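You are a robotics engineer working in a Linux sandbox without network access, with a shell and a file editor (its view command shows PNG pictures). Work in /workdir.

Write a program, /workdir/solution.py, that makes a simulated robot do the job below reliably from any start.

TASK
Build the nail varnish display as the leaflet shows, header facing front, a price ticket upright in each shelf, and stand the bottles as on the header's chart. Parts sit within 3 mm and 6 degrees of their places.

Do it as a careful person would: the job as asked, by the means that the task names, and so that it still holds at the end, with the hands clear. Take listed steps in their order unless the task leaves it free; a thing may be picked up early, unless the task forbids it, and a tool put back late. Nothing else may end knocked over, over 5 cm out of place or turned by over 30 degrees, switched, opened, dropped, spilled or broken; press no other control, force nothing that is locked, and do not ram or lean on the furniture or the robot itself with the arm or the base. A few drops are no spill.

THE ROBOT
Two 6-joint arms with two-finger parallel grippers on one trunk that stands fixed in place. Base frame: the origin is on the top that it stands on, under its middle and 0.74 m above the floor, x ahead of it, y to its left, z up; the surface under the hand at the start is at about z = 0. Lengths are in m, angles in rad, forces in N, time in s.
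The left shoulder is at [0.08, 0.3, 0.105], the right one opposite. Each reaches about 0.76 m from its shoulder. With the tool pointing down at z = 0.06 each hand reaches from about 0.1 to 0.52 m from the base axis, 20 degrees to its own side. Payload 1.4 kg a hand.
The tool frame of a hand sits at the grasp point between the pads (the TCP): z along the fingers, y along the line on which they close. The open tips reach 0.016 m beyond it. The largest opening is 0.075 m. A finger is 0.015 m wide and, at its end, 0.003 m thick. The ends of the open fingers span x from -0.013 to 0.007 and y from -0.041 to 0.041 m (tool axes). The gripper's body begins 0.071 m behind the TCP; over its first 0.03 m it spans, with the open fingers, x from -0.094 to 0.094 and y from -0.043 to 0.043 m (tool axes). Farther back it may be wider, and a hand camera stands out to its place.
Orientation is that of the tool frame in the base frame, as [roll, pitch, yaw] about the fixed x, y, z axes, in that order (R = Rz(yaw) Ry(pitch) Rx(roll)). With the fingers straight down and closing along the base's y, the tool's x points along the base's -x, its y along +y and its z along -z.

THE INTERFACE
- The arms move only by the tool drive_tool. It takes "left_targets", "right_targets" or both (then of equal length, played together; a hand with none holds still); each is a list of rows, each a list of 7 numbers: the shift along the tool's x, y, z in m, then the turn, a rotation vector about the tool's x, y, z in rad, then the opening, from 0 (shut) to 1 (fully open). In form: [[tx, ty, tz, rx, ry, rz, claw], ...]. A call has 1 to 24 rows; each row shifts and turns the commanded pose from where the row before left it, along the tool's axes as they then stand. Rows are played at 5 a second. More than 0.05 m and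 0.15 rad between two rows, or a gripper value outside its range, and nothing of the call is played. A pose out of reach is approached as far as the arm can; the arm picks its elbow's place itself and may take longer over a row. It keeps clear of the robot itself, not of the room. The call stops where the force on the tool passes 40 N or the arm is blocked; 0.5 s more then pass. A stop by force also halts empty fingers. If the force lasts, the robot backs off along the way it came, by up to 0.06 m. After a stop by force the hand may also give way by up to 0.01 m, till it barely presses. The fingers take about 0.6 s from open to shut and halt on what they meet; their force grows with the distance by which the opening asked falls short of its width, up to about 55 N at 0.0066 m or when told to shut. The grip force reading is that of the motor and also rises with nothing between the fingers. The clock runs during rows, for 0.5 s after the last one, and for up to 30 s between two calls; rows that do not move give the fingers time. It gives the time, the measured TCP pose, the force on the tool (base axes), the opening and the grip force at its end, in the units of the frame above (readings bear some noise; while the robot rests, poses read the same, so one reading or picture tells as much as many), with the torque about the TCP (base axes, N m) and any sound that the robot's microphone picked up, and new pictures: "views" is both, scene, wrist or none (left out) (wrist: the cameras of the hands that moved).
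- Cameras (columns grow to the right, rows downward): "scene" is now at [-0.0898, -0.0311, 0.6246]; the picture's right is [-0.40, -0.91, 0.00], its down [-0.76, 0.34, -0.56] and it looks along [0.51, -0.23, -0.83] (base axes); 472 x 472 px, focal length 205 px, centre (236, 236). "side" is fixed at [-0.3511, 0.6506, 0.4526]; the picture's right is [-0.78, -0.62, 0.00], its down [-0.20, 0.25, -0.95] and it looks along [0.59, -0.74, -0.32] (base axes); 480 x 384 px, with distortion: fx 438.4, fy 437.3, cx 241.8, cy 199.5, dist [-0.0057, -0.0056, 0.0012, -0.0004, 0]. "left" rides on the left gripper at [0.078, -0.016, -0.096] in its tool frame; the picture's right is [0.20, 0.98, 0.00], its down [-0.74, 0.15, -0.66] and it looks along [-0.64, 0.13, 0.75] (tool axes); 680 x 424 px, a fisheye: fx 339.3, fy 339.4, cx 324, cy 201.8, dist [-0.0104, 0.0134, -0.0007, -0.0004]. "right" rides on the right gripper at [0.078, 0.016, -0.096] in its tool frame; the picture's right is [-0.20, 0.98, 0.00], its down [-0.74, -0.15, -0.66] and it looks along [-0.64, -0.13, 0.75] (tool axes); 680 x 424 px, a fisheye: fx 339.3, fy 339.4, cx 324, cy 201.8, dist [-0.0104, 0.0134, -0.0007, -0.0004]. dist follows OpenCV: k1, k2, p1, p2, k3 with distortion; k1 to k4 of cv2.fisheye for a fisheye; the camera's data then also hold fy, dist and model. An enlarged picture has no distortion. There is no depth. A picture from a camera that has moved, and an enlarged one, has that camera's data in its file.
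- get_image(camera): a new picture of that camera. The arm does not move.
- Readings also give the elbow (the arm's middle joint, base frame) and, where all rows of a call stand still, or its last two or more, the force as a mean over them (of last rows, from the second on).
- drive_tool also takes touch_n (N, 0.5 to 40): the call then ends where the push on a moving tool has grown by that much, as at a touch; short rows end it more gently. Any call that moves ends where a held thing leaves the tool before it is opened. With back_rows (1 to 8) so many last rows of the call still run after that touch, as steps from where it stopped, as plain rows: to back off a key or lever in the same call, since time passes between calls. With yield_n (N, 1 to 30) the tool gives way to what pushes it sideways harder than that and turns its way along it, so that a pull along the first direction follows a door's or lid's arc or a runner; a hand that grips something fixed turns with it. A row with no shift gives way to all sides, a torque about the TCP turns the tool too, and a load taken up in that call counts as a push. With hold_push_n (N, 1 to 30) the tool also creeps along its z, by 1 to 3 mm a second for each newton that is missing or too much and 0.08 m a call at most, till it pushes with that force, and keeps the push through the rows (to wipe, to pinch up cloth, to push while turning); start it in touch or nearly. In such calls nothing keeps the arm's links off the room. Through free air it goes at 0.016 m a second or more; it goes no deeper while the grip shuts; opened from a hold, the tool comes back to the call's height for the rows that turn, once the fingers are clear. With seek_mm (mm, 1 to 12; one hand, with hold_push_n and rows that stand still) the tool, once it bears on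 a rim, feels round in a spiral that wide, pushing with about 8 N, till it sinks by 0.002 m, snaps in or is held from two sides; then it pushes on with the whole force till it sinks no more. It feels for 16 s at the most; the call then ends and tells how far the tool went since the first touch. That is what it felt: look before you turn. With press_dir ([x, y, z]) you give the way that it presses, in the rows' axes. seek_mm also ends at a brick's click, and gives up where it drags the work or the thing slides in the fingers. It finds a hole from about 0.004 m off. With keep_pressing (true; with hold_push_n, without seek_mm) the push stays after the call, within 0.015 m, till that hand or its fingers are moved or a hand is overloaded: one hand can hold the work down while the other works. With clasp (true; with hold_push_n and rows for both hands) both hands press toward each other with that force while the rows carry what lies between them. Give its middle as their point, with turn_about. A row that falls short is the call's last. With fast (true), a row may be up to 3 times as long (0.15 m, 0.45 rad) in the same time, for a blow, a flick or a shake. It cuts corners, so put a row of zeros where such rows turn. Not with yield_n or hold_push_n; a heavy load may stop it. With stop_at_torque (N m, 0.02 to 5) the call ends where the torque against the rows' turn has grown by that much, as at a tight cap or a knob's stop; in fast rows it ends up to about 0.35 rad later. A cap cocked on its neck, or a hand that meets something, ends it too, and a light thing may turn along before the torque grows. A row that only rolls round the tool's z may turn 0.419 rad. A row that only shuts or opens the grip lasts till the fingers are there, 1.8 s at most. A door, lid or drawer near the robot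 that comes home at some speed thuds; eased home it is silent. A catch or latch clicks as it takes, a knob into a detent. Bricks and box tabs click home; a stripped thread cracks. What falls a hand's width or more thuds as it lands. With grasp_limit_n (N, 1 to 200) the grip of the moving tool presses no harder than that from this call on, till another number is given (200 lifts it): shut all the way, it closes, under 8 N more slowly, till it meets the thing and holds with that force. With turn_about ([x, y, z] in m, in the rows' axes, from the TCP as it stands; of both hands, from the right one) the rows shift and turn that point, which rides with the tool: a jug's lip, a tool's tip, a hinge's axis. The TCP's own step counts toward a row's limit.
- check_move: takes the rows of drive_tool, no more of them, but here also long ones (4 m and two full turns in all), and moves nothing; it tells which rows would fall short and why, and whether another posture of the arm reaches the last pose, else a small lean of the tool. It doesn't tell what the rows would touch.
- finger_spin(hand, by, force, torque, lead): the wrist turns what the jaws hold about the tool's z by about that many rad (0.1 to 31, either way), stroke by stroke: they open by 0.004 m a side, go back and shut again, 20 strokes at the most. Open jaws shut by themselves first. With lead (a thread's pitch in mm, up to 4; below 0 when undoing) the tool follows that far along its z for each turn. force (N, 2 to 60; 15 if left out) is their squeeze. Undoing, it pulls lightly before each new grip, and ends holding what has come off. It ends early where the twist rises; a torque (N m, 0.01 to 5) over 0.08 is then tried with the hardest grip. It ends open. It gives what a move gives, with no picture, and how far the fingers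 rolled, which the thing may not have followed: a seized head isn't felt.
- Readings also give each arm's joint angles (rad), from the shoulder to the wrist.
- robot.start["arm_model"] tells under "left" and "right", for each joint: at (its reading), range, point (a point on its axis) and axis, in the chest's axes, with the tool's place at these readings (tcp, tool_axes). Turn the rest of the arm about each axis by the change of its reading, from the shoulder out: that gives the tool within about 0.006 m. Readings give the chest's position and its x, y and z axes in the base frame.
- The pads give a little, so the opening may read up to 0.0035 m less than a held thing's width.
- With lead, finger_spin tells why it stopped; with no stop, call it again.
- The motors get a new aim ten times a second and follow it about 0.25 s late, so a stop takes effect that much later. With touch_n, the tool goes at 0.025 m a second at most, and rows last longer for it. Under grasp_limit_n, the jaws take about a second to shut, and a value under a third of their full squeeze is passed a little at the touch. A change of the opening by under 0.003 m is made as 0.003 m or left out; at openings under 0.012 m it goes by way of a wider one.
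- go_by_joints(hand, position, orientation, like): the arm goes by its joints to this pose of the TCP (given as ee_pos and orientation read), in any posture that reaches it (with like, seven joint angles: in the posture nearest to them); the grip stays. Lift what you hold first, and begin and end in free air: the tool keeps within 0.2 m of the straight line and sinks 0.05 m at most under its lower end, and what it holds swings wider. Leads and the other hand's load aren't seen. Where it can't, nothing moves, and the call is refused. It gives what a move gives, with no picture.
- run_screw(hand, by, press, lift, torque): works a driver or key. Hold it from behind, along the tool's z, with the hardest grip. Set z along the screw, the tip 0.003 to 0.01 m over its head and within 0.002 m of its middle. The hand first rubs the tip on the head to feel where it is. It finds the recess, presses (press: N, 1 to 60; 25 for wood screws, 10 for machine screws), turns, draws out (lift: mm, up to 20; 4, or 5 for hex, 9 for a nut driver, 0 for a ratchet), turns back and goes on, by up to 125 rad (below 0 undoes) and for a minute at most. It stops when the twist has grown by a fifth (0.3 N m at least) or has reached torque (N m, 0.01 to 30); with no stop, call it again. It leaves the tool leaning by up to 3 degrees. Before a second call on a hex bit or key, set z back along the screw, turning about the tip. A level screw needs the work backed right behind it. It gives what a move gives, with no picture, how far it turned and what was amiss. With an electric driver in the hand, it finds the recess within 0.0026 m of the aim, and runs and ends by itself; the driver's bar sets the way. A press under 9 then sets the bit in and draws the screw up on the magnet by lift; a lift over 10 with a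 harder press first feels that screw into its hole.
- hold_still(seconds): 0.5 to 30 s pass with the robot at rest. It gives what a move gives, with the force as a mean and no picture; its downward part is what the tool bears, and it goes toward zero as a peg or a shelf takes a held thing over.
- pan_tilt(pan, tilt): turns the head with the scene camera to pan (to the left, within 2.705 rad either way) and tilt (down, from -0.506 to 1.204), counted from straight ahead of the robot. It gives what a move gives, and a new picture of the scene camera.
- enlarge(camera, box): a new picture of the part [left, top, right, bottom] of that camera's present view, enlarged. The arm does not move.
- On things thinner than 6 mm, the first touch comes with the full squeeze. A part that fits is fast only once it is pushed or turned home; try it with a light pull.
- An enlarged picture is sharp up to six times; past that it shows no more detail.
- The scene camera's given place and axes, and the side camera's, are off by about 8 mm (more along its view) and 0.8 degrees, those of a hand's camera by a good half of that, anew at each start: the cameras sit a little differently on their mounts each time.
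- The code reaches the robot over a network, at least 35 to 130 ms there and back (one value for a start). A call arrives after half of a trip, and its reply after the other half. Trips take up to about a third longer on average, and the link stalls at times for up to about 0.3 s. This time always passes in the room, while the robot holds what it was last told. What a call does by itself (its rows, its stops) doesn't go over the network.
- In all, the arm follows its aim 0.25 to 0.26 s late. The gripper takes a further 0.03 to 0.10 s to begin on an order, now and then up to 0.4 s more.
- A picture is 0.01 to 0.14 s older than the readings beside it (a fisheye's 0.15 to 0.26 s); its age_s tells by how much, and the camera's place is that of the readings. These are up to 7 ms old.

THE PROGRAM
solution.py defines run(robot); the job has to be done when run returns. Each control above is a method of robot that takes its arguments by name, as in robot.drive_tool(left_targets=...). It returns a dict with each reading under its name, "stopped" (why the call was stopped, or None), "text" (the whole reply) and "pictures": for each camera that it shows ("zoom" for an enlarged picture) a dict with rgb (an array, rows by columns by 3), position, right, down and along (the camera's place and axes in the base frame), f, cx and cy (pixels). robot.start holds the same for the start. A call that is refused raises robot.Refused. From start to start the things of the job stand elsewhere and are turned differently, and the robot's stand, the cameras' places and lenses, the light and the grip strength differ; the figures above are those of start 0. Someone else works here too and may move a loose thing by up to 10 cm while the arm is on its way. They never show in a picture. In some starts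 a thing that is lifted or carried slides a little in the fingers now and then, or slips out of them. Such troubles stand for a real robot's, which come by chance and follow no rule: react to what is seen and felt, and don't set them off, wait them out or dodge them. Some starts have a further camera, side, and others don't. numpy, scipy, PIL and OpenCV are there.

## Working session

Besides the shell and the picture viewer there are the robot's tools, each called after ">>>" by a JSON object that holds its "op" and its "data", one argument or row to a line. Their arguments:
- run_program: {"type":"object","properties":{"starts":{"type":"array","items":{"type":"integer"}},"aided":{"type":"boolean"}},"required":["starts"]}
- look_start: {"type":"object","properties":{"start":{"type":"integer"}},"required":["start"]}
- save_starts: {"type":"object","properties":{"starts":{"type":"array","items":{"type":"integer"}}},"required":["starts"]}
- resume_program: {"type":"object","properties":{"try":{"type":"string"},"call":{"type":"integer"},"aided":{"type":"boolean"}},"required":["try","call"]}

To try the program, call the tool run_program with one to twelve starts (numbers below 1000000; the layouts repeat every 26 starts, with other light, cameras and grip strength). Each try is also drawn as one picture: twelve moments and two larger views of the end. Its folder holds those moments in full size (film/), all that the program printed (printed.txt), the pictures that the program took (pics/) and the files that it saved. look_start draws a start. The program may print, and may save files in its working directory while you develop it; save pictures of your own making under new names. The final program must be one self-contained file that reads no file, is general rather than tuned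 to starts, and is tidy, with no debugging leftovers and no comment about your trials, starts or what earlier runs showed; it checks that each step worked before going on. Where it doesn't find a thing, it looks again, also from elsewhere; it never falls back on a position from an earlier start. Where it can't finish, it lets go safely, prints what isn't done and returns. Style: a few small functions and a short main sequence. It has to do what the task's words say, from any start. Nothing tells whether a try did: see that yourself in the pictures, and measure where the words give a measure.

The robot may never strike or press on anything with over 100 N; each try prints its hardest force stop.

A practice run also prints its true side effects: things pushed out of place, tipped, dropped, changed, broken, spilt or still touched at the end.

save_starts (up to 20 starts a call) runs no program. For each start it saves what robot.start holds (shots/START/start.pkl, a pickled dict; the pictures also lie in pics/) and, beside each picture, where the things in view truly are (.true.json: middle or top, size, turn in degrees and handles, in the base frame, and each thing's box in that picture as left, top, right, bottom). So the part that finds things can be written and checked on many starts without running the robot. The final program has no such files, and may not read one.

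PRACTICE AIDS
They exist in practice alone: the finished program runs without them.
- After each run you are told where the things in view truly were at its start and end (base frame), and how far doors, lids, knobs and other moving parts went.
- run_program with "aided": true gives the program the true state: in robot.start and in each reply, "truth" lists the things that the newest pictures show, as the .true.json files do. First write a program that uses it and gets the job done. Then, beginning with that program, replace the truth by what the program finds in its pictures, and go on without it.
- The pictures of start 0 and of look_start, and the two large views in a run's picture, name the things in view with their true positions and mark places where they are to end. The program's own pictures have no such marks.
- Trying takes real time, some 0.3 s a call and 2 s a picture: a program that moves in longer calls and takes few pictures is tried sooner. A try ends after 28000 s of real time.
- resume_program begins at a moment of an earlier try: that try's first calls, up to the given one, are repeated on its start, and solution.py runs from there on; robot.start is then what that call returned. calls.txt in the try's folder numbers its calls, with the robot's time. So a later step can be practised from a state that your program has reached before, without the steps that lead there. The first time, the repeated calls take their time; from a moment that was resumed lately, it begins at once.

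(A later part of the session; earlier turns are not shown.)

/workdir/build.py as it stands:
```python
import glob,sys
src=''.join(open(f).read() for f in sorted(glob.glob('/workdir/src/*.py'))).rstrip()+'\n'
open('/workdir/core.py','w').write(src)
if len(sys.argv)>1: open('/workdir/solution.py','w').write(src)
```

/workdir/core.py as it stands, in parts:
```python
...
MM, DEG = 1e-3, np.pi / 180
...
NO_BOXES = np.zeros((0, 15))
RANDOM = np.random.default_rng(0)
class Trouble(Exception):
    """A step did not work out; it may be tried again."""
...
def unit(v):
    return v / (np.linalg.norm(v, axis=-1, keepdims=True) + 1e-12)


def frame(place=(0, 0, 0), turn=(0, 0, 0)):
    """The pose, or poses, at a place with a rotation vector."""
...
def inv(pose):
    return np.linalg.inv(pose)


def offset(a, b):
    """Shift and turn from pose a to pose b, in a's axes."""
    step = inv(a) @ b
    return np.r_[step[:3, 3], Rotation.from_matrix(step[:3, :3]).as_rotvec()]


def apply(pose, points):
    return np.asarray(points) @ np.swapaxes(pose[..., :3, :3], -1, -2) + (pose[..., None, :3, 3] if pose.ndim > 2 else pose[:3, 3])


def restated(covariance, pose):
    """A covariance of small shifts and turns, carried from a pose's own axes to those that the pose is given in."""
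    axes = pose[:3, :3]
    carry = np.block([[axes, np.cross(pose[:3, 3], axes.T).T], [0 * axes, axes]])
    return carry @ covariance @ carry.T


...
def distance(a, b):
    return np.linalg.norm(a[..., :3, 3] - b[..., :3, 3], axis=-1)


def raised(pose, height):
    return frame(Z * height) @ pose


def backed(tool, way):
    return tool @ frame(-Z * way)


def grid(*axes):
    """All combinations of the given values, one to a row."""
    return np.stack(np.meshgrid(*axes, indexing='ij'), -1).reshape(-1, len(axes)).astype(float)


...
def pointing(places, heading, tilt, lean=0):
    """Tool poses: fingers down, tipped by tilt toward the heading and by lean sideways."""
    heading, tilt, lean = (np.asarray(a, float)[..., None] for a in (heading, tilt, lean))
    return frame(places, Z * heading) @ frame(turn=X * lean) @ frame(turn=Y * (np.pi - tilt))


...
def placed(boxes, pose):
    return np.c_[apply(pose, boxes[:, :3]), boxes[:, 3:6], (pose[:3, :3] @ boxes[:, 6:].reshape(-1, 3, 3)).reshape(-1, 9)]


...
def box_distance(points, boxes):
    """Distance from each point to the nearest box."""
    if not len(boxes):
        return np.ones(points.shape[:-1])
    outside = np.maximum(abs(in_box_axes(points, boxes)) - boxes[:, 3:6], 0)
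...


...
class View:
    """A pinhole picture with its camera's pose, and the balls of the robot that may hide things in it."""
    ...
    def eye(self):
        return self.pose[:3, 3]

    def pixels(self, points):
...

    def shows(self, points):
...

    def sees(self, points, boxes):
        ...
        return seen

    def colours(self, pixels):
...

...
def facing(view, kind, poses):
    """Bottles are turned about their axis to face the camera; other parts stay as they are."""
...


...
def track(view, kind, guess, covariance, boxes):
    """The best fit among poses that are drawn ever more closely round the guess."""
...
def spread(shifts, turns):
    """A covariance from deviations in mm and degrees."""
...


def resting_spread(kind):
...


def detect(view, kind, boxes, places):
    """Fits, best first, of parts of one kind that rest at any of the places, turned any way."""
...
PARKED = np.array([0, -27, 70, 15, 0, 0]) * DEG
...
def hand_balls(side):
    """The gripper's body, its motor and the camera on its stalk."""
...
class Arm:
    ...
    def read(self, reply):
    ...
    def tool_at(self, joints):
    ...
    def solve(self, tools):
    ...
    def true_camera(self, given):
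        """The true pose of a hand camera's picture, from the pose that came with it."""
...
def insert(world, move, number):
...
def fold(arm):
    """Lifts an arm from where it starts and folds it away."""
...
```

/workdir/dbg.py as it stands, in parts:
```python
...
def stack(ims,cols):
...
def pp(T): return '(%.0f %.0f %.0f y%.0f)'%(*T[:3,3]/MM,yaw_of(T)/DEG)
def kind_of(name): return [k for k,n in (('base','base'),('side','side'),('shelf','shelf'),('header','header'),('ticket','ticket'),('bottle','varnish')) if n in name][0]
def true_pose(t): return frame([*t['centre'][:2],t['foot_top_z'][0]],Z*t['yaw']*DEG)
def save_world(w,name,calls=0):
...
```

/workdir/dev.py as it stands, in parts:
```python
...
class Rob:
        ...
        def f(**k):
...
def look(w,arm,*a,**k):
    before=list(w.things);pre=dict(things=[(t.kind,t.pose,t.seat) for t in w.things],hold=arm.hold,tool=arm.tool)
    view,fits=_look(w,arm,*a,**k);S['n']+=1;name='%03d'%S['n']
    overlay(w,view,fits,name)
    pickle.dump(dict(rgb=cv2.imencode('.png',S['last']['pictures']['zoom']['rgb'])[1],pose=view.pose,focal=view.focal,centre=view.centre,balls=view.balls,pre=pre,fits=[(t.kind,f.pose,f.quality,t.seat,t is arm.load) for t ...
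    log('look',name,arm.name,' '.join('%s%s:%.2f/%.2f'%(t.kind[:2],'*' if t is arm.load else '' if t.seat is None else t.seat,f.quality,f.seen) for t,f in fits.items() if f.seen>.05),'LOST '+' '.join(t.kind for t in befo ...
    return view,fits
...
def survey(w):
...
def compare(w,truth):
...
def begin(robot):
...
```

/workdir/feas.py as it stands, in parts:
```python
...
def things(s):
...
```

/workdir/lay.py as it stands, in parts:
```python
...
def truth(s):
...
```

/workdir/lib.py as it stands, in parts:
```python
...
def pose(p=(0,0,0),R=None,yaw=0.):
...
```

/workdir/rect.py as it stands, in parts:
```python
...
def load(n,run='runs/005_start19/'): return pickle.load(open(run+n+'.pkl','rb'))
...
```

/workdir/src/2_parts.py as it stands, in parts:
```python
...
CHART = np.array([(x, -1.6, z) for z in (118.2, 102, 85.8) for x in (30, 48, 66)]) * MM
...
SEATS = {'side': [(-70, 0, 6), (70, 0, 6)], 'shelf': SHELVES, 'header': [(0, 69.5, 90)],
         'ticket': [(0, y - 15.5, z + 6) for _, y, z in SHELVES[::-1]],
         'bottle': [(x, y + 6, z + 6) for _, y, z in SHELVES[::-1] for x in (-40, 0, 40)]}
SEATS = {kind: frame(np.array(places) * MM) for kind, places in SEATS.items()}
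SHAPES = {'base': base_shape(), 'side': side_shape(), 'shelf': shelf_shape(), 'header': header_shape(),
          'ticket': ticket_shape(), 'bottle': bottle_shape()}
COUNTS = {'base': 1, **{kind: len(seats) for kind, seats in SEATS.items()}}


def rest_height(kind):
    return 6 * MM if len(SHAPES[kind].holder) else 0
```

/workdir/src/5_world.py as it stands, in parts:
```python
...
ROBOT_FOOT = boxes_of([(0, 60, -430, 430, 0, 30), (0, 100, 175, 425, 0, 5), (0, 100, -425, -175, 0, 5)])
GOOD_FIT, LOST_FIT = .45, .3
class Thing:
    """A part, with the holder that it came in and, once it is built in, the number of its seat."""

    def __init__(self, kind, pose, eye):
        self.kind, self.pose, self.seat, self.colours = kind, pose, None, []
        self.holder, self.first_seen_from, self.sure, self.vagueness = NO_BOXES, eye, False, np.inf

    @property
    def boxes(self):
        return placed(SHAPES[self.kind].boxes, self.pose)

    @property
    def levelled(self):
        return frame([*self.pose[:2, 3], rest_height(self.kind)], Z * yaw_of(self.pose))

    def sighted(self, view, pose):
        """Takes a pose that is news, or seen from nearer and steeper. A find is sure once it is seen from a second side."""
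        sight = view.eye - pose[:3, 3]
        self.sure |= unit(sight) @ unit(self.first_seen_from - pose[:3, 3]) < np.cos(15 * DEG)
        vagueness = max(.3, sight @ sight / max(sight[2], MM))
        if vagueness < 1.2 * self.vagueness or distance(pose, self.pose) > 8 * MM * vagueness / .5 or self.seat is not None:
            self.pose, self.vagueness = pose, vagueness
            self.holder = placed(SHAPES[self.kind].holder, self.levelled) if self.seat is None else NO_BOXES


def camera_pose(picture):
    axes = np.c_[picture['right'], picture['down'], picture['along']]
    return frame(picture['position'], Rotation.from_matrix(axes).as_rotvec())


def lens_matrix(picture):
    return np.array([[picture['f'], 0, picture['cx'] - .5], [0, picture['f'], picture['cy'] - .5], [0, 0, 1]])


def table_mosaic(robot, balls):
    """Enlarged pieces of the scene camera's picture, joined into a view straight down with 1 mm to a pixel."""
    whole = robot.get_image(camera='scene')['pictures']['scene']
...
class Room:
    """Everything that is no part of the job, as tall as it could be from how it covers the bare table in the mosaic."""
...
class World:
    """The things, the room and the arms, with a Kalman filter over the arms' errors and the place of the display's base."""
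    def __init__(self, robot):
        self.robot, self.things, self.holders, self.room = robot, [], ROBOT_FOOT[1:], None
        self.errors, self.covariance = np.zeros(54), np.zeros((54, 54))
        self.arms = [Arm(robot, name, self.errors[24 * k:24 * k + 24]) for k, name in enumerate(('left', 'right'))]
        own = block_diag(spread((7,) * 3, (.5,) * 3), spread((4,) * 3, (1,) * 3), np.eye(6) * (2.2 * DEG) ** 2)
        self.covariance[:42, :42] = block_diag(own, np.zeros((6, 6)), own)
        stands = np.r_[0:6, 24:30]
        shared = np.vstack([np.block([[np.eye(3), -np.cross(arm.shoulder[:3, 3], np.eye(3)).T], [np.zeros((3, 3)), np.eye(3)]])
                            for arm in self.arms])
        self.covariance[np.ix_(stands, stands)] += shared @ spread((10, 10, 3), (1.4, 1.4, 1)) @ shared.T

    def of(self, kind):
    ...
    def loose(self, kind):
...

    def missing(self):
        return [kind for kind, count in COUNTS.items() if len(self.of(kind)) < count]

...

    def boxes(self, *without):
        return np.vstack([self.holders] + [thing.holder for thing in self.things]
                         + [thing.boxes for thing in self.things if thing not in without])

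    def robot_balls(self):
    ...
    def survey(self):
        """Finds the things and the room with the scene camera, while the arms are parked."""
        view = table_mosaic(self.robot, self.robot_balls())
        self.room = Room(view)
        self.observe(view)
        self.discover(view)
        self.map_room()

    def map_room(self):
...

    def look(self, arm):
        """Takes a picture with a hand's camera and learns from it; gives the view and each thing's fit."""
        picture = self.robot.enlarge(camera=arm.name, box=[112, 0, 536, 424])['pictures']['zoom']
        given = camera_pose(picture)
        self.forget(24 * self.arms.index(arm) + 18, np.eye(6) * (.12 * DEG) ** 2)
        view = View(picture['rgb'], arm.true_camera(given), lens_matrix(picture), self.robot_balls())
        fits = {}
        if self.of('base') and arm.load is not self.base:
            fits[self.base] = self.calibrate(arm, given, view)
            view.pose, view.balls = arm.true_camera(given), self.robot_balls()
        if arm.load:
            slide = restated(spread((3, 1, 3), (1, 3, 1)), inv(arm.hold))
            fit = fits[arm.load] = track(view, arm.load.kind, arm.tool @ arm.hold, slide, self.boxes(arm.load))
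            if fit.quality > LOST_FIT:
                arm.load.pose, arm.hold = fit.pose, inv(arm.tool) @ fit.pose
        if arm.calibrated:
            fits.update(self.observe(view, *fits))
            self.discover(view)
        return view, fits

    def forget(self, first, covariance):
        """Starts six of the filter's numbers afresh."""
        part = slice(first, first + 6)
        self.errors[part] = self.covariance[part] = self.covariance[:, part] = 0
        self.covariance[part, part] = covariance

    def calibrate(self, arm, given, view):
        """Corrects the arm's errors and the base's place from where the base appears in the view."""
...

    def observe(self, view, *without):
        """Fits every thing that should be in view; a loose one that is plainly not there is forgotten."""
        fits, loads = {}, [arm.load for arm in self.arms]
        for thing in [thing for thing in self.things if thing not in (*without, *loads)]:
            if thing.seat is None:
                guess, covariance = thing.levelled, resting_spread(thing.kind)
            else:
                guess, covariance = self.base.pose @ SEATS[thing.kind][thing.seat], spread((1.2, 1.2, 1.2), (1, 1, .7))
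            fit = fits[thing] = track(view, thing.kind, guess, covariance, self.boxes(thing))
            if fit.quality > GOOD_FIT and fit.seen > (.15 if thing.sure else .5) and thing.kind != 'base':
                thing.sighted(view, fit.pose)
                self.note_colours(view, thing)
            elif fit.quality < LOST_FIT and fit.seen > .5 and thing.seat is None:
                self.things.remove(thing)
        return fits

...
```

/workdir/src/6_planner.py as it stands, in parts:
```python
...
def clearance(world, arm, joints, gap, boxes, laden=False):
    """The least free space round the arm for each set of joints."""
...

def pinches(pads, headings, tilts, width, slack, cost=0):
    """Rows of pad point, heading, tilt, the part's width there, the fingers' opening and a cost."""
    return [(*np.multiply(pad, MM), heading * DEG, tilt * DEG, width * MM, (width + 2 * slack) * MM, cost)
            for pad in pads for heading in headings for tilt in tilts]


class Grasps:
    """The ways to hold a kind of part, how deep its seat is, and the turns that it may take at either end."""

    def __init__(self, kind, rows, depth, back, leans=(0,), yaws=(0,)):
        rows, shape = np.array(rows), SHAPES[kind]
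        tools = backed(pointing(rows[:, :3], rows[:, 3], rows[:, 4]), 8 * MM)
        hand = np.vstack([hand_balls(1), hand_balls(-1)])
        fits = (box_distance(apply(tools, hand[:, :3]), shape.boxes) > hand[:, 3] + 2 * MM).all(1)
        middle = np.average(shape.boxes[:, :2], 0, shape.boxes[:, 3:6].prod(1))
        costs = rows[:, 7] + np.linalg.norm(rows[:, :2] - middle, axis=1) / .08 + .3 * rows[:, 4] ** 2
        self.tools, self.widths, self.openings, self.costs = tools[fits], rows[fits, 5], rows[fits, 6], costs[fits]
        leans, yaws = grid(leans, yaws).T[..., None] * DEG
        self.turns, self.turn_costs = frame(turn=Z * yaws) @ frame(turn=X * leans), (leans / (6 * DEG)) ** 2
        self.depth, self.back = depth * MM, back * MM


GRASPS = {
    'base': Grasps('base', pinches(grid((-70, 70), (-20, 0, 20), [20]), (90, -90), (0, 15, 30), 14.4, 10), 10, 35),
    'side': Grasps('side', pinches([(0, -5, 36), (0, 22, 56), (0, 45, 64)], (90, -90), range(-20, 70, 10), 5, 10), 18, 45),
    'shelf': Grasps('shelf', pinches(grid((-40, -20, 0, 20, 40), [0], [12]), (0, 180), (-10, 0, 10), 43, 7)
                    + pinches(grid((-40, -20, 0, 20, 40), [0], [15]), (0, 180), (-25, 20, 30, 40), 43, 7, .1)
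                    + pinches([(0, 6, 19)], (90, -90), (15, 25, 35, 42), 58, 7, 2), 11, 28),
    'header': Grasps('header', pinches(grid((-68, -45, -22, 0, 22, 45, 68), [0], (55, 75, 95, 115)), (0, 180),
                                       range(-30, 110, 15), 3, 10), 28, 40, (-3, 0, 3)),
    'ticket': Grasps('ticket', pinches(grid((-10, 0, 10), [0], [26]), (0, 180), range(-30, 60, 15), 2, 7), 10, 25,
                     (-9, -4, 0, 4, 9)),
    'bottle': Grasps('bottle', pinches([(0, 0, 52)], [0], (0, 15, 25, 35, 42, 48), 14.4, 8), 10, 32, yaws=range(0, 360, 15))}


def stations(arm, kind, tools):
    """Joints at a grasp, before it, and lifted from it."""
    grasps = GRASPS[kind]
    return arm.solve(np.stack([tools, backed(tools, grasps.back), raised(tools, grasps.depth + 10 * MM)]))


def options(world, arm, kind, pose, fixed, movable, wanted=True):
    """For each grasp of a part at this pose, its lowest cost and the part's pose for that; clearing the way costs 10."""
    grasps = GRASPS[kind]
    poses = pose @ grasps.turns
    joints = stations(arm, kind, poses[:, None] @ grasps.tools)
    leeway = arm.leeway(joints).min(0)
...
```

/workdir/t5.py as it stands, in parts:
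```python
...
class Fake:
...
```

View /workdir/pics/a.png

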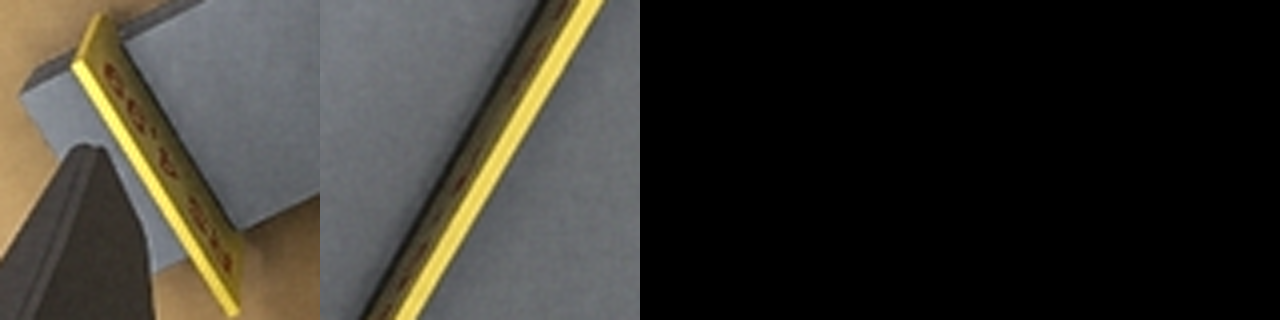

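```bash
cd /workdir
python3 - <<'E'
p='src/2_parts.py';s=open(p).read()
s=s.replace("""COUNTS = {'base': 1, **{kind: len(seats) for kind, seats in SEATS.items()}}
""","""COUNTS = {'base': 1, **{kind: len(seats) for kind, seats in SEATS.items()}}
STEPS = [(kind, number) for kind in SEATS for number in range(COUNTS[kind])]
VARNISH = np.vstack([grid((-3, 3), (-3, 3), [66]), grid((-5, 0, 5), [-11.5], (12, 20, 27))]) * MM  # where a bottle shows its colour
""")
open(p,'w').write(s)

p='src/5_world.py';s=open(p).read()
s=s.replace("""        self.kind, self.pose, self.seat, self.colours = kind, pose, None, []
""","""        self.kind, self.pose, self.seat, self.colours, self.weights = kind, pose, None, [], []
""")
s=s.replace("""            self.holder = placed(SHAPES[self.kind].holder, self.levelled) if self.seat is None else NO_BOXES
""","""            self.holder = placed(SHAPES[self.kind].holder, self.levelled) if self.seat is None else NO_BOXES

    def note_colours(self, view, boxes):
        \"\"\"Notes a bottle's colour, or those of the header's chart, apart from how brightly they are lit.\"\"\"
        if self.kind in ('bottle', 'header'):
            points = apply(facing(view, self.kind, self.pose), VARNISH if self.kind == 'bottle' else CHART)
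            seen, rgb = view.sees(points, boxes), view.colours(view.pixels(points))
            shades = rgb / (rgb.max(1, keepdims=True) + 30)
            if self.kind == 'bottle' and seen.mean() > .6:
                self.colours.append(np.median(shades[seen], 0))
            elif self.kind == 'header' and seen.all() and unit(points[4] - view.eye) @ self.pose[:3, 1] > .3:
                self.colours.append(shades)
            self.weights += [distance(self.pose, view.pose) ** -2] * (len(self.colours) - len(self.weights))
""")
a=s.index("    def look(self, arm):");b=s.index("    def forget(")
s=s[:a]+'''    def look(self, arm, things=None):
        """Takes a picture with a hand's camera and learns from it, of these things or of all; gives the view and the fits."""
        picture = self.robot.enlarge(camera=arm.name, box=[112, 0, 536, 424])['pictures']['zoom']
        given = camera_pose(picture)
        self.forget(24 * self.arms.index(arm) + 18, np.eye(6) * (.12 * DEG) ** 2)
        view = View(picture['rgb'], arm.true_camera(given), lens_matrix(picture), self.robot_balls())
        fits = {}
        if self.of('base') and arm.load is not self.base:
            fits[self.base] = self.calibrate(arm, given, view)
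            view.pose, view.balls = arm.true_camera(given), self.robot_balls()
        if arm.load:
            fits[arm.load] = self.follow_load(arm, view)
        if arm.calibrated:
            fits.update(self.observe(view, [thing for thing in (self.things if things is None else things) if thing not in fits]))
            if things is None:
                self.discover(view)
        return view, fits

    def follow_load(self, arm, view):
        """Finds how the load lies in the fingers, where it may have slid."""
        guess, boxes = arm.tool @ arm.hold, self.boxes(arm.load)
        for slide in (spread((3, 1, 3), (1, 3, 1)), spread((7, 1.5, 7), (2, 12, 2))):
            fit = track(view, arm.load.kind, guess, restated(slide, inv(arm.hold)), boxes)
            if fit.quality > GOOD_FIT:
                arm.load.pose, arm.hold = fit.pose, inv(arm.tool) @ fit.pose
                break
        return fit

'''+s[b:]
a=s.index("    def observe(self")
s=s[:a]+'''    def observe(self, view, things):
        """Fits those of the things that should be in view; a loose one that is plainly not there is forgotten."""
        fits = {}
        for thing in things:
            if thing.seat is None:
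                guess, covariance = thing.levelled, resting_spread(thing.kind)
            else:
                guess, covariance = self.seat(thing.kind, thing.seat), spread((2, 2, 2), (1.2, 1.2, 1))
            fit = fits[thing] = track(view, thing.kind, guess, covariance, self.boxes(thing))
            if fit.quality > GOOD_FIT and fit.seen > (.15 if thing.sure else .5) and thing.kind != 'base':
                thing.sighted(view, fit.pose)
                thing.note_colours(view, self.boxes(thing))
            elif fit.quality < LOST_FIT and fit.seen > .5 and thing.seat is None:
                self.remove(thing)
        return fits

    def discover(self, view):
        """Searches the view for the things that are not yet known."""
        for kind in sorted(self.missing(), key=('base', 'header', 'side', 'ticket', 'bottle', 'shelf').index):
            places = self.room.places({'base': .1, 'bottle': .02}.get(kind, .04), self.boxes())
            for fit in detect(view, kind, self.boxes(), places[view.shows(places)]):
                thing = Thing(kind, fit.pose, view.eye)
                apart = box_distance(apply(fit.pose, SHAPES[kind].balls[:, :3]), boxes_of_all(self.things)) > SHAPES[kind].balls[:, 3]
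                if fit.quality > GOOD_FIT and fit.seen > .5 and apart.all() and kind in self.missing():
                    thing.sighted(view, thing.levelled)
                    thing.note_colours(view, self.boxes())
                    self.things.append(thing)

    def remove(self, thing):
        self.things = [other for other in self.things if other is not thing]

    def bottle_seats(self):
        """Matches the loose bottles' colours to the chart's dots for the seats that are still empty."""
        bottles, seats = self.loose('bottle'), [n for n in range(COUNTS['bottle']) if not self.seated('bottle', n)]
        chart, *colours = (np.average(thing.colours, 0, thing.weights) for thing in self.of('header') + bottles)
        rows, columns = linear_sum_assignment(((chart[seats, None] - colours) ** 2).sum(-1))
        return {seats[row]: bottles[column] for row, column in zip(rows, columns)}

'''
s=s.replace("        self.observe(view)\n","        self.observe(view, self.things)\n")
s=s.replace('''    def missing(self):''','''    def seated(self, kind, number):
        return next((thing for thing in self.of(kind) if thing.seat == number), None)

    def seat(self, kind, number):
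        return self.base.pose @ SEATS[kind][number]

    def movable(self, *without):
        """The things that can be put aside."""
        return [thing for thing in self.loose('bottle') + self.loose('shelf') if thing not in without]

    def missing(self):''')
s=s.replace('''    def boxes(self, *without):
        return np.vstack([self.holders] + [thing.holder for thing in self.things]
                         + [thing.boxes for thing in self.things if thing not in without])
''','''    def boxes(self, *without):
        return np.vstack([self.holders, *(thing.holder for thing in self.things),
                          boxes_of_all(thing for thing in self.things if thing not in without)])
''')
s=s.replace('''def camera_pose(picture):''','''def boxes_of_all(things):
    return np.vstack([NO_BOXES] + [thing.boxes for thing in things])


def camera_pose(picture):''')
s=s.replace("""        self.robot, self.things, self.holders, self.room = robot, [], ROBOT_FOOT[1:], None
""","""        self.robot, self.things, self.holders, self.room, self.site = robot, [], ROBOT_FOOT[1:], None, None
""")
s=s.replace('''    @property
    def base(self):''','''    @property
    def ready_arms(self):
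        return [arm for arm in self.arms if arm.calibrated]

    @property
    def base(self):''')
open(p,'w').write(s)

p='src/6_planner.py';s=open(p).read()
a=s.index("class Grasps:")
s=s[:a]+'''class Grasps:
    """The ways to hold a kind of part, and the turns that it may take at either end of a move.

    The part's seat is depth deep and is approached from shy in front of it; the hand comes and goes over the length back.
    """

    def __init__(self, kind, rows, depth, back, shy=0, leans=(0,), yaws=(0,)):
        rows, shape = np.array(rows), SHAPES[kind]
        tools = backed(pointing(rows[:, :3], rows[:, 3], rows[:, 4]), 8 * MM)
        hand = np.vstack([hand_balls(1), hand_balls(-1)])
        fits = (box_distance(apply(tools, hand[:, :3]), shape.boxes) > hand[:, 3] + 2 * MM).all(1)
        middle = np.average(shape.boxes[:, :2], 0, shape.boxes[:, 3:6].prod(1))
        costs = rows[:, 7] + np.linalg.norm(rows[:, :2] - middle, axis=1) / .08 + .3 * rows[:, 4] ** 2
        self.tools, self.widths, self.openings, self.costs = tools[fits], rows[fits, 5], rows[fits, 6], costs[fits]
        leans, yaws = grid(leans, yaws).T[..., None] * DEG
        self.turns, self.turn_costs = frame(turn=Z * yaws) @ frame(turn=X * leans), (leans / (6 * DEG)) ** 2
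        self.depth, self.hover, self.back, self.shy = depth * MM, (depth + 12) * MM, back * MM, shy * MM


GRASPS = {
    'base': Grasps('base', pinches(grid((-70, 70), (-20, 0, 20), [20]), (90, -90), (0, 15, 30), 14.4, 10), 25, 35),
    'side': Grasps('side', pinches([(0, -5, 36), (0, 22, 56), (0, 45, 64)], (90, -90), range(-20, 70, 10), 5, 10), 18, 45),
    'shelf': Grasps('shelf', pinches(grid((-40, -20, 0, 20, 40), [0], [12]), (0, 180), (-10, 0, 10), 43, 7)
                    + pinches(grid((-40, -20, 0, 20, 40), [0], [15]), (0, 180), (-25, 20, 30, 40), 43, 7, .1)
                    + pinches([(0, 6, 19)], (90, -90), (15, 25, 35, 42), 58, 7, 2), 11, 28, 8),
    'header': Grasps('header', pinches(grid((-68, -45, -22, 0, 22, 45, 68), [0], (55, 75, 95, 115)), (0, 180),
                                       range(-30, 110, 15), 3, 10), 28, 40, 0, (-3, 0, 3)),
    'ticket': Grasps('ticket', pinches(grid((-10, 0, 10), [0], [26]), (0, 180), range(-30, 60, 15), 2, 7), 10, 25, 3,
                     (-9, -4, 0, 4, 9), (0, 180)),
    'bottle': Grasps('bottle', pinches([(0, 0, 52)], [0], (0, 15, 25, 35, 42, 48), 14.4, 8), 10, 32, yaws=range(0, 360, 15))}


def stations(arm, kind, tools):
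    """Joints at a grasp, before it, and lifted from it."""
    grasps = GRASPS[kind]
    return arm.solve(np.stack([tools, backed(tools, grasps.back), raised(tools, grasps.hover)]))


def options(world, arm, kind, pose, fixed, movable=NO_BOXES, wanted=True):
    """For each grasp of a part at this pose, its lowest cost and the turn of the part for that."""
    grasps = GRASPS[kind]
    joints = stations(arm, kind, (pose @ grasps.turns)[:, None] @ grasps.tools)
    leeway = arm.leeway(joints).min(0)
    able = (leeway > 2 * DEG) & wanted
    costs, gaps = np.full(able.shape, np.inf), np.broadcast_to(grasps.openings, able.shape)[able]
    if able.any():
        room = clearance(world, arm, joints[:, able], gaps, fixed).min(0)
        spare = clearance(world, arm, joints[:, able], gaps, movable).min(0) if len(movable) else room
        tight = np.where(spare > np.minimum(room, 3 * MM) - 1e-6, 3 * MM / np.maximum(np.minimum(room, spare), MM), CLEARING)
        costs[able] = np.where(room > 1.5 * MM, tight + 3 * DEG / leeway[able], np.inf)
    costs += grasps.turn_costs + grasps.costs / 2
    return costs.min(0), grasps.turns[costs.argmin(0)]


def covered(kind, pose, things, margin):
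    """Those of the things that a part at this pose would come too close to."""
    balls = SHAPES[kind].balls
    return [thing for thing in things if (box_distance(apply(pose, balls[:, :3]), thing.boxes) < balls[:, 3] + margin).any()]


class Move:
    """One arm's way to take a thing from a start to a target with one grasp; the cost is infinite where there is none."""

    def __init__(self, world, arm, thing, start, target):
        self.arm, self.thing, self.start, self.target, self.seat = arm, thing, start, target, None
        movable = world.movable(thing)
        boxes = world.boxes(thing, *movable), boxes_of_all(movable)
        placing, ends = options(world, arm, thing.kind, target, *boxes)
        picking, starts = options(world, arm, thing.kind, start, *boxes, placing < np.inf)
        best, grasps = np.argmin(picking + placing), GRASPS[thing.kind]
        self.cost = picking[best] + placing[best] + .5 * (abs(arm.aimed - PARKED).max() < 12 * DEG)
        self.grasp, self.opening, self.width = grasps.tools[best], grasps.openings[best], grasps.widths[best]
        self.first_turn, self.last_turn = starts[best], ends[best]

    def blockers(self, world):
        """The things to put aside first."""
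        kind, movable = self.thing.kind, world.movable(self.thing)
        ends = np.array([self.start @ self.first_turn, self.target @ self.last_turn]) @ self.grasp
        centres, radii = self.arm.balls(stations(self.arm, kind, ends), self.opening)
        return (covered(kind, self.target, movable, 10 * MM)
                + [thing for thing in movable if (box_distance(centres, thing.boxes) < radii + 1.5 * MM).any()])


def best_move(world, things, target, start=None):
    moves = [Move(world, arm, thing, thing.pose if start is None else start, target) for arm in world.ready_arms for thing in things]
    return min(moves, key=lambda move: move.cost)


def free_spots(world, kind, boxes, margin, count):
    """Random poses on the table that keep this far from the boxes and from the room."""
    poses = frame(RANDOM.uniform((.12, -.45, 0), (.5, .45, 0), (count, 3)), Z * RANDOM.uniform(-np.pi, np.pi, (count, 1)))
    balls = SHAPES[kind].balls[::len(SHAPES[kind].balls) // 60 + 1]
    centres = apply(poses, balls[:, :3])
    room = np.min([box_distance(centres, boxes)] + [world.room.clearance(arm, centres) for arm in world.arms], 0)
    return poses[(room - balls[:, 3]).min(1) > margin]


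def relay(world, thing, target):
    """The best move to a free spot of the table from which the thing can go on to the target."""
    boxes, found = np.vstack([world.boxes(thing), placed(SHAPES['base'].boxes, world.site)]), []
    for spot in np.vstack([free_spots(world, thing.kind, boxes, margin * MM, 500)[:100] for margin in (35, 18)]):
        if distance(spot, thing.pose) > .06 or abs(offset(spot, thing.pose)[5]) > .5 and thing.kind != 'bottle':
            move = best_move(world, [thing], spot)
            if move.cost < np.inf:
                found.append((move.cost + min(best_move(world, [thing], target, spot).cost, 3 * CLEARING), move))
        if sum(cost < CLEARING for cost, _ in found) > 5:
            break
    if not found:
        raise Trouble(f'no way to move the {thing.kind}')
    return min(found, key=lambda pair: pair[0])[1]


def next_move(world, things, target, seat=None):
    """The move of one of the things to the target, or else a move that prepares it."""
    move = best_move(world, things, target)
    move.seat, kind = seat, things[0].kind
    if move.cost == np.inf and things[0] not in world.movable():
        raise Trouble(f'the {kind} cannot be brought to its place')
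    if move.cost == np.inf:
        move = relay(world, things[RANDOM.integers(len(things))], target)
    for _ in range(3):
        blockers = move.blockers(world)
        if blockers:
            move = relay(world, blockers[0], world.site @ SEATS[blockers[0].kind][1])
    return move


def site_cost(world, site, picking, limit):
    """How awkward the job would be with the base at this site; the counting ends at the limit."""
    total = 0
    for kind, number in HARDEST_STEPS:
        before = STEPS[:STEPS.index((kind, number))]
        gone = [thing for other in {'base', kind, *dict(before)} for thing in world.of(other)]
        built = [placed(SHAPES[other].boxes, site @ SEATS[other][n]) for other, n in before]
        fixed = np.vstack([world.boxes(*gone, *world.movable()), placed(SHAPES['base'].boxes, site), *built])
        placing = np.hstack([options(world, arm, kind, site @ SEATS[kind][number], fixed)[0] for arm in world.ready_arms])
        relayed = placing.min() + 2 if kind in ('shelf', 'bottle') else np.inf
        total += np.minimum((picking[kind] + placing).min(1), min(relayed + picking[kind].min(), 5 * CLEARING)).mean()
        if total > limit:
            break
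    return total


def choose_site(world):
    """Where to build: where the base stands, unless the arms can work much better elsewhere."""
    base, movable = world.base, world.movable()
    picking = {kind: np.array([np.hstack([options(world, arm, kind, thing.pose, world.boxes(thing, *movable))[0]
                                          for arm in world.ready_arms]) for thing in world.loose(kind)]) for kind in SEATS}
    best, lowest = base.pose, site_cost(world, base.pose, picking, np.inf)
    for site in free_spots(world, 'base', world.boxes(base, *movable), 25 * MM, 3000)[:400] if lowest > EASY_SITE else []:
        cost = CLEARING / 2 + 1.5 * len(covered('base', site, movable, 10 * MM))
        cost += site_cost(world, site, picking, lowest - cost)
        if cost < lowest and cost + min(best_move(world, [base], site).cost, np.inf) % CLEARING < lowest:
            best, lowest = site, cost
    return best


'''
s=s.replace("""def pinches(pads""","""CLEARING = 10  # the cost of putting a thing aside; a comfortable move costs about 1
EASY_SITE = 25
HARDEST_STEPS = [('header', 0), ('ticket', 0), ('side', 0), ('side', 1), ('bottle', 0), ('bottle', 2), ('ticket', 2), ('shelf', 2),
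                 ('shelf', 0), ('bottle', 6), ('bottle', 8)]


def pinches(pads""")
open(p,'w').write(s)
E
cat > off.py <<'E'
"""offline world from a saved start and its truth"""
from dbg import *
from lay import truth
from t5 import Fake
from types import SimpleNamespace as NS
def offline(s):
    st=pickle.load(open('/workdir/shots/%d/start.pkl'%s,'rb'))
    r=NS(start=st);w=World(r);pic=st['pictures']['scene']
    r.get_image=lambda camera:dict(pictures=dict(scene=pic));r.enlarge=lambda camera,box:dict(pictures=dict(zoom=pic))
    view=table_mosaic(r,w.robot_balls());w.room=Room(view)
    for t in truth(s):
        th=Thing(kind_of(t['name']),true_pose(t),view.eye);th.sighted(view,th.levelled);th.sure=True;w.things.append(th)
    w.map_room();w.robot=f=Fake(w)
    for a in w.arms: a.robot=f;a.calibrated=True;a.aim=a.reading=a.tool_at(PARKED)
    w.site=w.base.pose
    return w
if __name__=='__main__':
  for s in map(int,sys.argv[1:]):
    t0=time.time();w=offline(s);mv=w.movable()
    picking={kind: np.array([np.hstack([options(w,a,kind,t.pose,w.boxes(t,*mv))[0] for a in w.arms]) for t in w.loose(kind)]) for kind in SEATS}
    H=core.HARDEST_STEPS;c=[]
    for h in H: core.HARDEST_STEPS=[h];c.append(site_cost(w,w.base.pose,picking,np.inf))
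    core.HARDEST_STEPS=H
    print(s,pp(w.base.pose),'pick',' '.join(k[:2]+':'+','.join('%.0f'%x for x in v.min(1)) for k,v in picking.items()),'| site %.0f:'%sum(c),' '.join('%.0f'%x for x in c),'| %.0fs'%(time.time()-t0),flush=True)
E
python3 build.py; (OMP_NUM_THREADS=1 python3 off.py $(seq 0 12) > o1.txt &  OMP_NUM_THREADS=1 python3 off.py $(seq 13 25) > o2.txt; wait); cat o1.txt o2.txt
```

```text
0 (393 -201 0 y-102) pick si:0,0 sh:1,inf,1 he:0 ti:1,1,1 bo:0,0,0,0,0,0 | site 14: 2 2 0 0 1 1 1 2 2 1 1 | 3s
1 (247 -11 0 y2) pick si:1,0 sh:1,1,1 he:1 ti:1,1,1 bo:0,0,0,0,0,0 | site 61: 50 2 1 1 1 1 1 1 1 1 1 | 3s
2 (310 -213 0 y0) pick si:1,0 sh:1,1,1 he:0 ti:1,3,inf bo:0,0,0,0,0,0 | site 48: 2 19 1 1 2 2 18 1 1 1 1 | 3s
3 (373 110 0 y-89) pick si:0,0 sh:1,1,1 he:0 ti:1,1,3 bo:0,0,0,0,0,0 | site 16: 3 4 1 1 1 1 2 2 1 1 1 | 3s
4 (405 -224 0 y-91) pick si:1,0 sh:1,1,1 he:1 ti:1,1,3 bo:0,0,0,0,0,0 | site 14: 2 3 1 1 1 1 2 1 1 1 1 | 3s
5 (252 -122 0 y11) pick si:0,0 sh:1,1,1 he:0 ti:1,1,1 bo:0,0,0,0,0,0 | site 62: 50 2 1 1 1 1 1 1 2 1 1 | 3s
6 (353 -12 0 y82) pick si:0,1 sh:1,1,2 he:0 ti:1,1,1 bo:0,inf,0,0,0,0 | site 211: 1 2 50 50 50 50 1 2 2 1 1 | 3s
7 (379 -126 0 y-88) pick si:0,0 sh:1,1,1 he:1 ti:1,1,1 bo:0,0,0,0,0,0 | site 12: 1 2 1 1 1 1 1 2 2 1 1 | 3s
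8 (330 -307 0 y-83) pick si:0,0 sh:1,1,1 he:1 ti:1,1,inf bo:0,0,0,1,0,0 | site 44: 1 18 1 1 1 1 18 1 1 1 1 | 3s
9 (338 -215 0 y-91) pick si:1,0 sh:1,1,1 he:0 ti:1,1,3 bo:0,0,0,0,0,0 | site 63: 50 3 1 1 1 1 2 1 1 1 1 | 3s
10 (379 96 0 y-99) pick si:0,0 sh:1,1,1 he:inf ti:1,1,4 bo:0,0,0,0,0,0 | site 62: 50 3 1 1 1 1 2 1 1 1 1 | 3s
11 (403 -223 0 y-88) pick si:0,0 sh:1,1,1 he:0 ti:1,1,inf bo:0,0,0,0,0,0 | site 45: 2 18 1 0 1 1 18 2 1 1 1 | 3s
12 (385 100 0 y-13) pick si:1,0 sh:1,1,1 he:0 ti:1,1,inf bo:0,0,0,0,0,0 | site 48: 1 19 1 2 1 1 18 2 1 1 1 | 3s
13 (350 -99 0 y-90) pick si:1,0 sh:1,1,1 he:0 ti:1,1,1 bo:0,0,0,0,0,0 | site 12: 1 2 1 1 1 1 1 1 1 1 1 | 3s
14 (375 -329 0 y-178) pick si:inf,1 sh:1,1,1 he:1 ti:1,3,inf bo:0,0,0,0,0,0 | site 222: 50 21 26 50 50 1 18 3 2 1 1 | 3s
15 (342 -104 0 y-81) pick si:1,0 sh:1,1,2 he:0 ti:inf,inf,inf bo:0,0,0,0,1,0 | site 109: 1 50 1 1 1 1 50 2 2 1 1 | 3s
16 (363 -202 0 y-90) pick si:0,inf sh:1,1,1 he:0 ti:1,3,inf bo:0,0,0,0,0,0 | site 96: 1 19 25 25 1 1 18 2 1 1 1 | 3s
17 (215 123 0 y6) pick si:0,0 sh:1,1,inf he:0 ti:1,1,1 bo:0,0,0,0,0,0 | site 14: 2 2 1 1 1 1 1 2 2 1 1 | 3s
18 (387 64 0 y-2) pick si:0,0 sh:1,1,1 he:1 ti:1,1,1 bo:0,0,0,0,0,0 | site 64: 50 2 1 1 1 2 2 1 2 1 1 | 3s
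19 (298 41 0 y-89) pick si:0,0 sh:1,1,inf he:0 ti:1,1,2 bo:0,0,0,0,0,0 | site 13: 1 3 1 0 1 1 2 2 2 1 1 | 3s
20 (415 -204 0 y-7) pick si:0,0 sh:1,1,1 he:0 ti:1,1,2 bo:0,0,0,0,0,0 | site 62: 50 2 1 1 1 1 2 2 2 1 1 | 2s
21 (411 -209 0 y72) pick si:0,0 sh:1,1,1 he:1 ti:1,1,2 bo:0,0,0,0,0,0 | site 261: 50 2 50 50 50 50 2 3 2 1 1 | 3s
22 (393 -317 0 y-176) pick si:1,inf sh:1,1,inf he:1 ti:1,2,inf bo:0,0,0,0,0,0 | site 144: 1 18 50 50 1 1 18 2 2 1 1 | 2s
23 (356 31 0 y11) pick si:0,0 sh:1,1,2 he:1 ti:1,1,1 bo:0,0,0,0,0,0 | site 30: 1 18 1 2 1 1 2 2 2 1 1 | 3s
24 (220 75 0 y-6) pick si:0,0 sh:1,1,2 he:1 ti:1,1,4 bo:0,0,1,0,0,0 | site 17: 1 3 1 1 2 2 2 2 2 1 1 | 3s
25 (360 142 0 y172) pick si:0,0 sh:1,1,1 he:0 ti:1,1,1 bo:0,0,0,0,0,0 | site 63: 1 18 1 1 1 1 34 2 2 1 1 | 3s
```

```bash
cd /workdir; cat > off2.py <<'E'
from off import *
def why(w,t,pose=None):
    g=GRASPS[t.kind];out=[];pose=t.pose if pose is None else pose
    for a in w.arms:
        J=stations(a,t.kind,(pose@g.turns)[:,None]@g.tools);L=a.leeway(J);able=L.min(0)>2*DEG
        s='%s lee %.0f/%.0f n%d'%(a.name[0],L.min(0).max()/DEG,L[0].max()/DEG,able.sum())
        if able.any():
            gaps=np.broadcast_to(g.openings,able.shape)[able];c,r=a.balls(J[:,able],gaps)
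            room=(w.room.clearance(a,c)-r)[...,STAND_BALLS:].min((0,2));bx=(box_distance(c,w.boxes(t,*w.movable()))-r)[...,STAND_BALLS:].min((0,2));k=np.minimum(room,bx).argmax()
            s+=' room %.0f box %.0f all %.0f'%(room[k]/MM,bx[k]/MM,clearance(w,a,J[:,able],gaps,w.boxes(t,*w.movable())).min(0).max()/MM)
        if L[0].max()>-20*DEG: out.append(s)
    return ' | '.join(out)
if __name__=='__main__':
  for s in map(int,sys.argv[1:]):
    w=offline(s);mv=w.movable()
    for t in w.things:
        if t.kind!='base' and min(options(w,a,t.kind,t.pose,w.boxes(t,*mv))[0].min() for a in w.arms)>3.5: print(s,t.kind,pp(t.pose),why(w,t))
E
export OMP_NUM_THREADS=1; python3 off2.py 0 2 6 8 10 11 12 > o1.txt &  python3 off2.py 14 15 16 17 19 22 24 > o2.txt; wait; cat o1.txt o2.txt
```

```text
0 shelf (173 124 0 y-158) l lee 37/40 n63 room -12 box 91 all -12 | r lee 43/45 n33 room -18 box 42 all -18
2 ticket (494 -531 6 y-106) l lee -4/-4 n0 | r lee 25/26 n126 room -15 box 4 all -15
6 bottle (230 -368 0 y-64) l lee -4/-4 n0 | r lee 29/37 n75 room -15 box 81 all -15
8 ticket (482 -630 6 y-87) l lee -4/-4 n0 | r lee 31/32 n54 room -14 box -17 all -17
10 header (536 292 6 y-90) l lee -9/6 n0 | r lee 13/13 n29 room -9 box 26 all -9
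10 ticket (488 -265 6 y-123) l lee -4/-4 n0 | r lee 45/47 n140 room 12 box 3 all 3
11 ticket (499 -538 6 y-76) l lee -4/-4 n0 | r lee 37/39 n80 room -7 box -0 all -7
12 ticket (478 -231 6 y-62) l lee -4/1 n0 | r lee 37/39 n236 room 8 box 1 all 1
14 side (418 -464 6 y-87) l lee -4/-4 n0 | r lee 49/51 n18 room -8 box 8 all -8
14 ticket (488 -654 6 y-116) l lee -4/-4 n0 | r lee 7/10 n18 room -30 box 3 all -30
15 ticket (354 -407 6 y-107) l lee -4/-4 n0 | r lee 36/42 n324 room -14 box 3 all -14
15 ticket (402 -422 6 y-107) l lee -4/-4 n0 | r lee 35/40 n328 room -15 box -15 all -15
15 ticket (449 -436 6 y-107) l lee -4/-4 n0 | r lee 32/36 n264 room -10 box -9 all -10
16 side (426 -404 6 y-87) l lee -4/-4 n0 | r lee 48/51 n18 room -7 box 8 all -7
16 ticket (470 -502 6 y-99) l lee -4/-4 n0 | r lee 33/35 n196 room -21 box 3 all -21
17 shelf (599 287 0 y-76) l lee 30/32 n3 room 74 box -11 all -11 | r lee -4/-4 n0
19 shelf (565 67 0 y-175) l lee 30/32 n11 room -14 box 29 all -14 | r lee 14/16 n2 room -14 box 23 all -14
22 side (434 -456 6 y-95) l lee -4/-4 n0 | r lee 48/51 n18 room -4 box 8 all -4
22 shelf (580 -79 0 y88) l lee -4/-4 n0 | r lee 26/27 n2 room -4 box -15 all -15
22 ticket (464 -694 6 y-126) l lee -4/-4 n0 | r lee -4/-4 n0
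24 ticket (496 -278 6 y-114) l lee -4/-4 n0 | r lee 40/42 n202 room 3 box 3 all 3
```

```bash
cd /workdir; cat > solution.py <<'E'
import sys;sys.path.insert(0,'/workdir')
from dev import *
def run(robot):
    w,fresh=begin(robot);tr=robot.start.get('truth',[])
    for a in w.arms: fold(a)
    w.survey();compare(w,tr);pickle.dump(tr,open('truth.pkl','wb'));save_world(w,'survey.pkl')
    robot.pan_tilt(pan=2.6,tilt=-.4)
E
python3 - <<'E'
p='/workdir/dev.py';s=open(p).read()
s=s.replace("for t,f in fits.items() if f.seen>.05),","for t,f in fits.items() if f.seen>.05 and (len(fits)<6 or f.quality<GOOD_FIT and f.seen>.3 or t.kind=='base')),")
open(p,'w').write(s)
E
```

```text
(no output)
```

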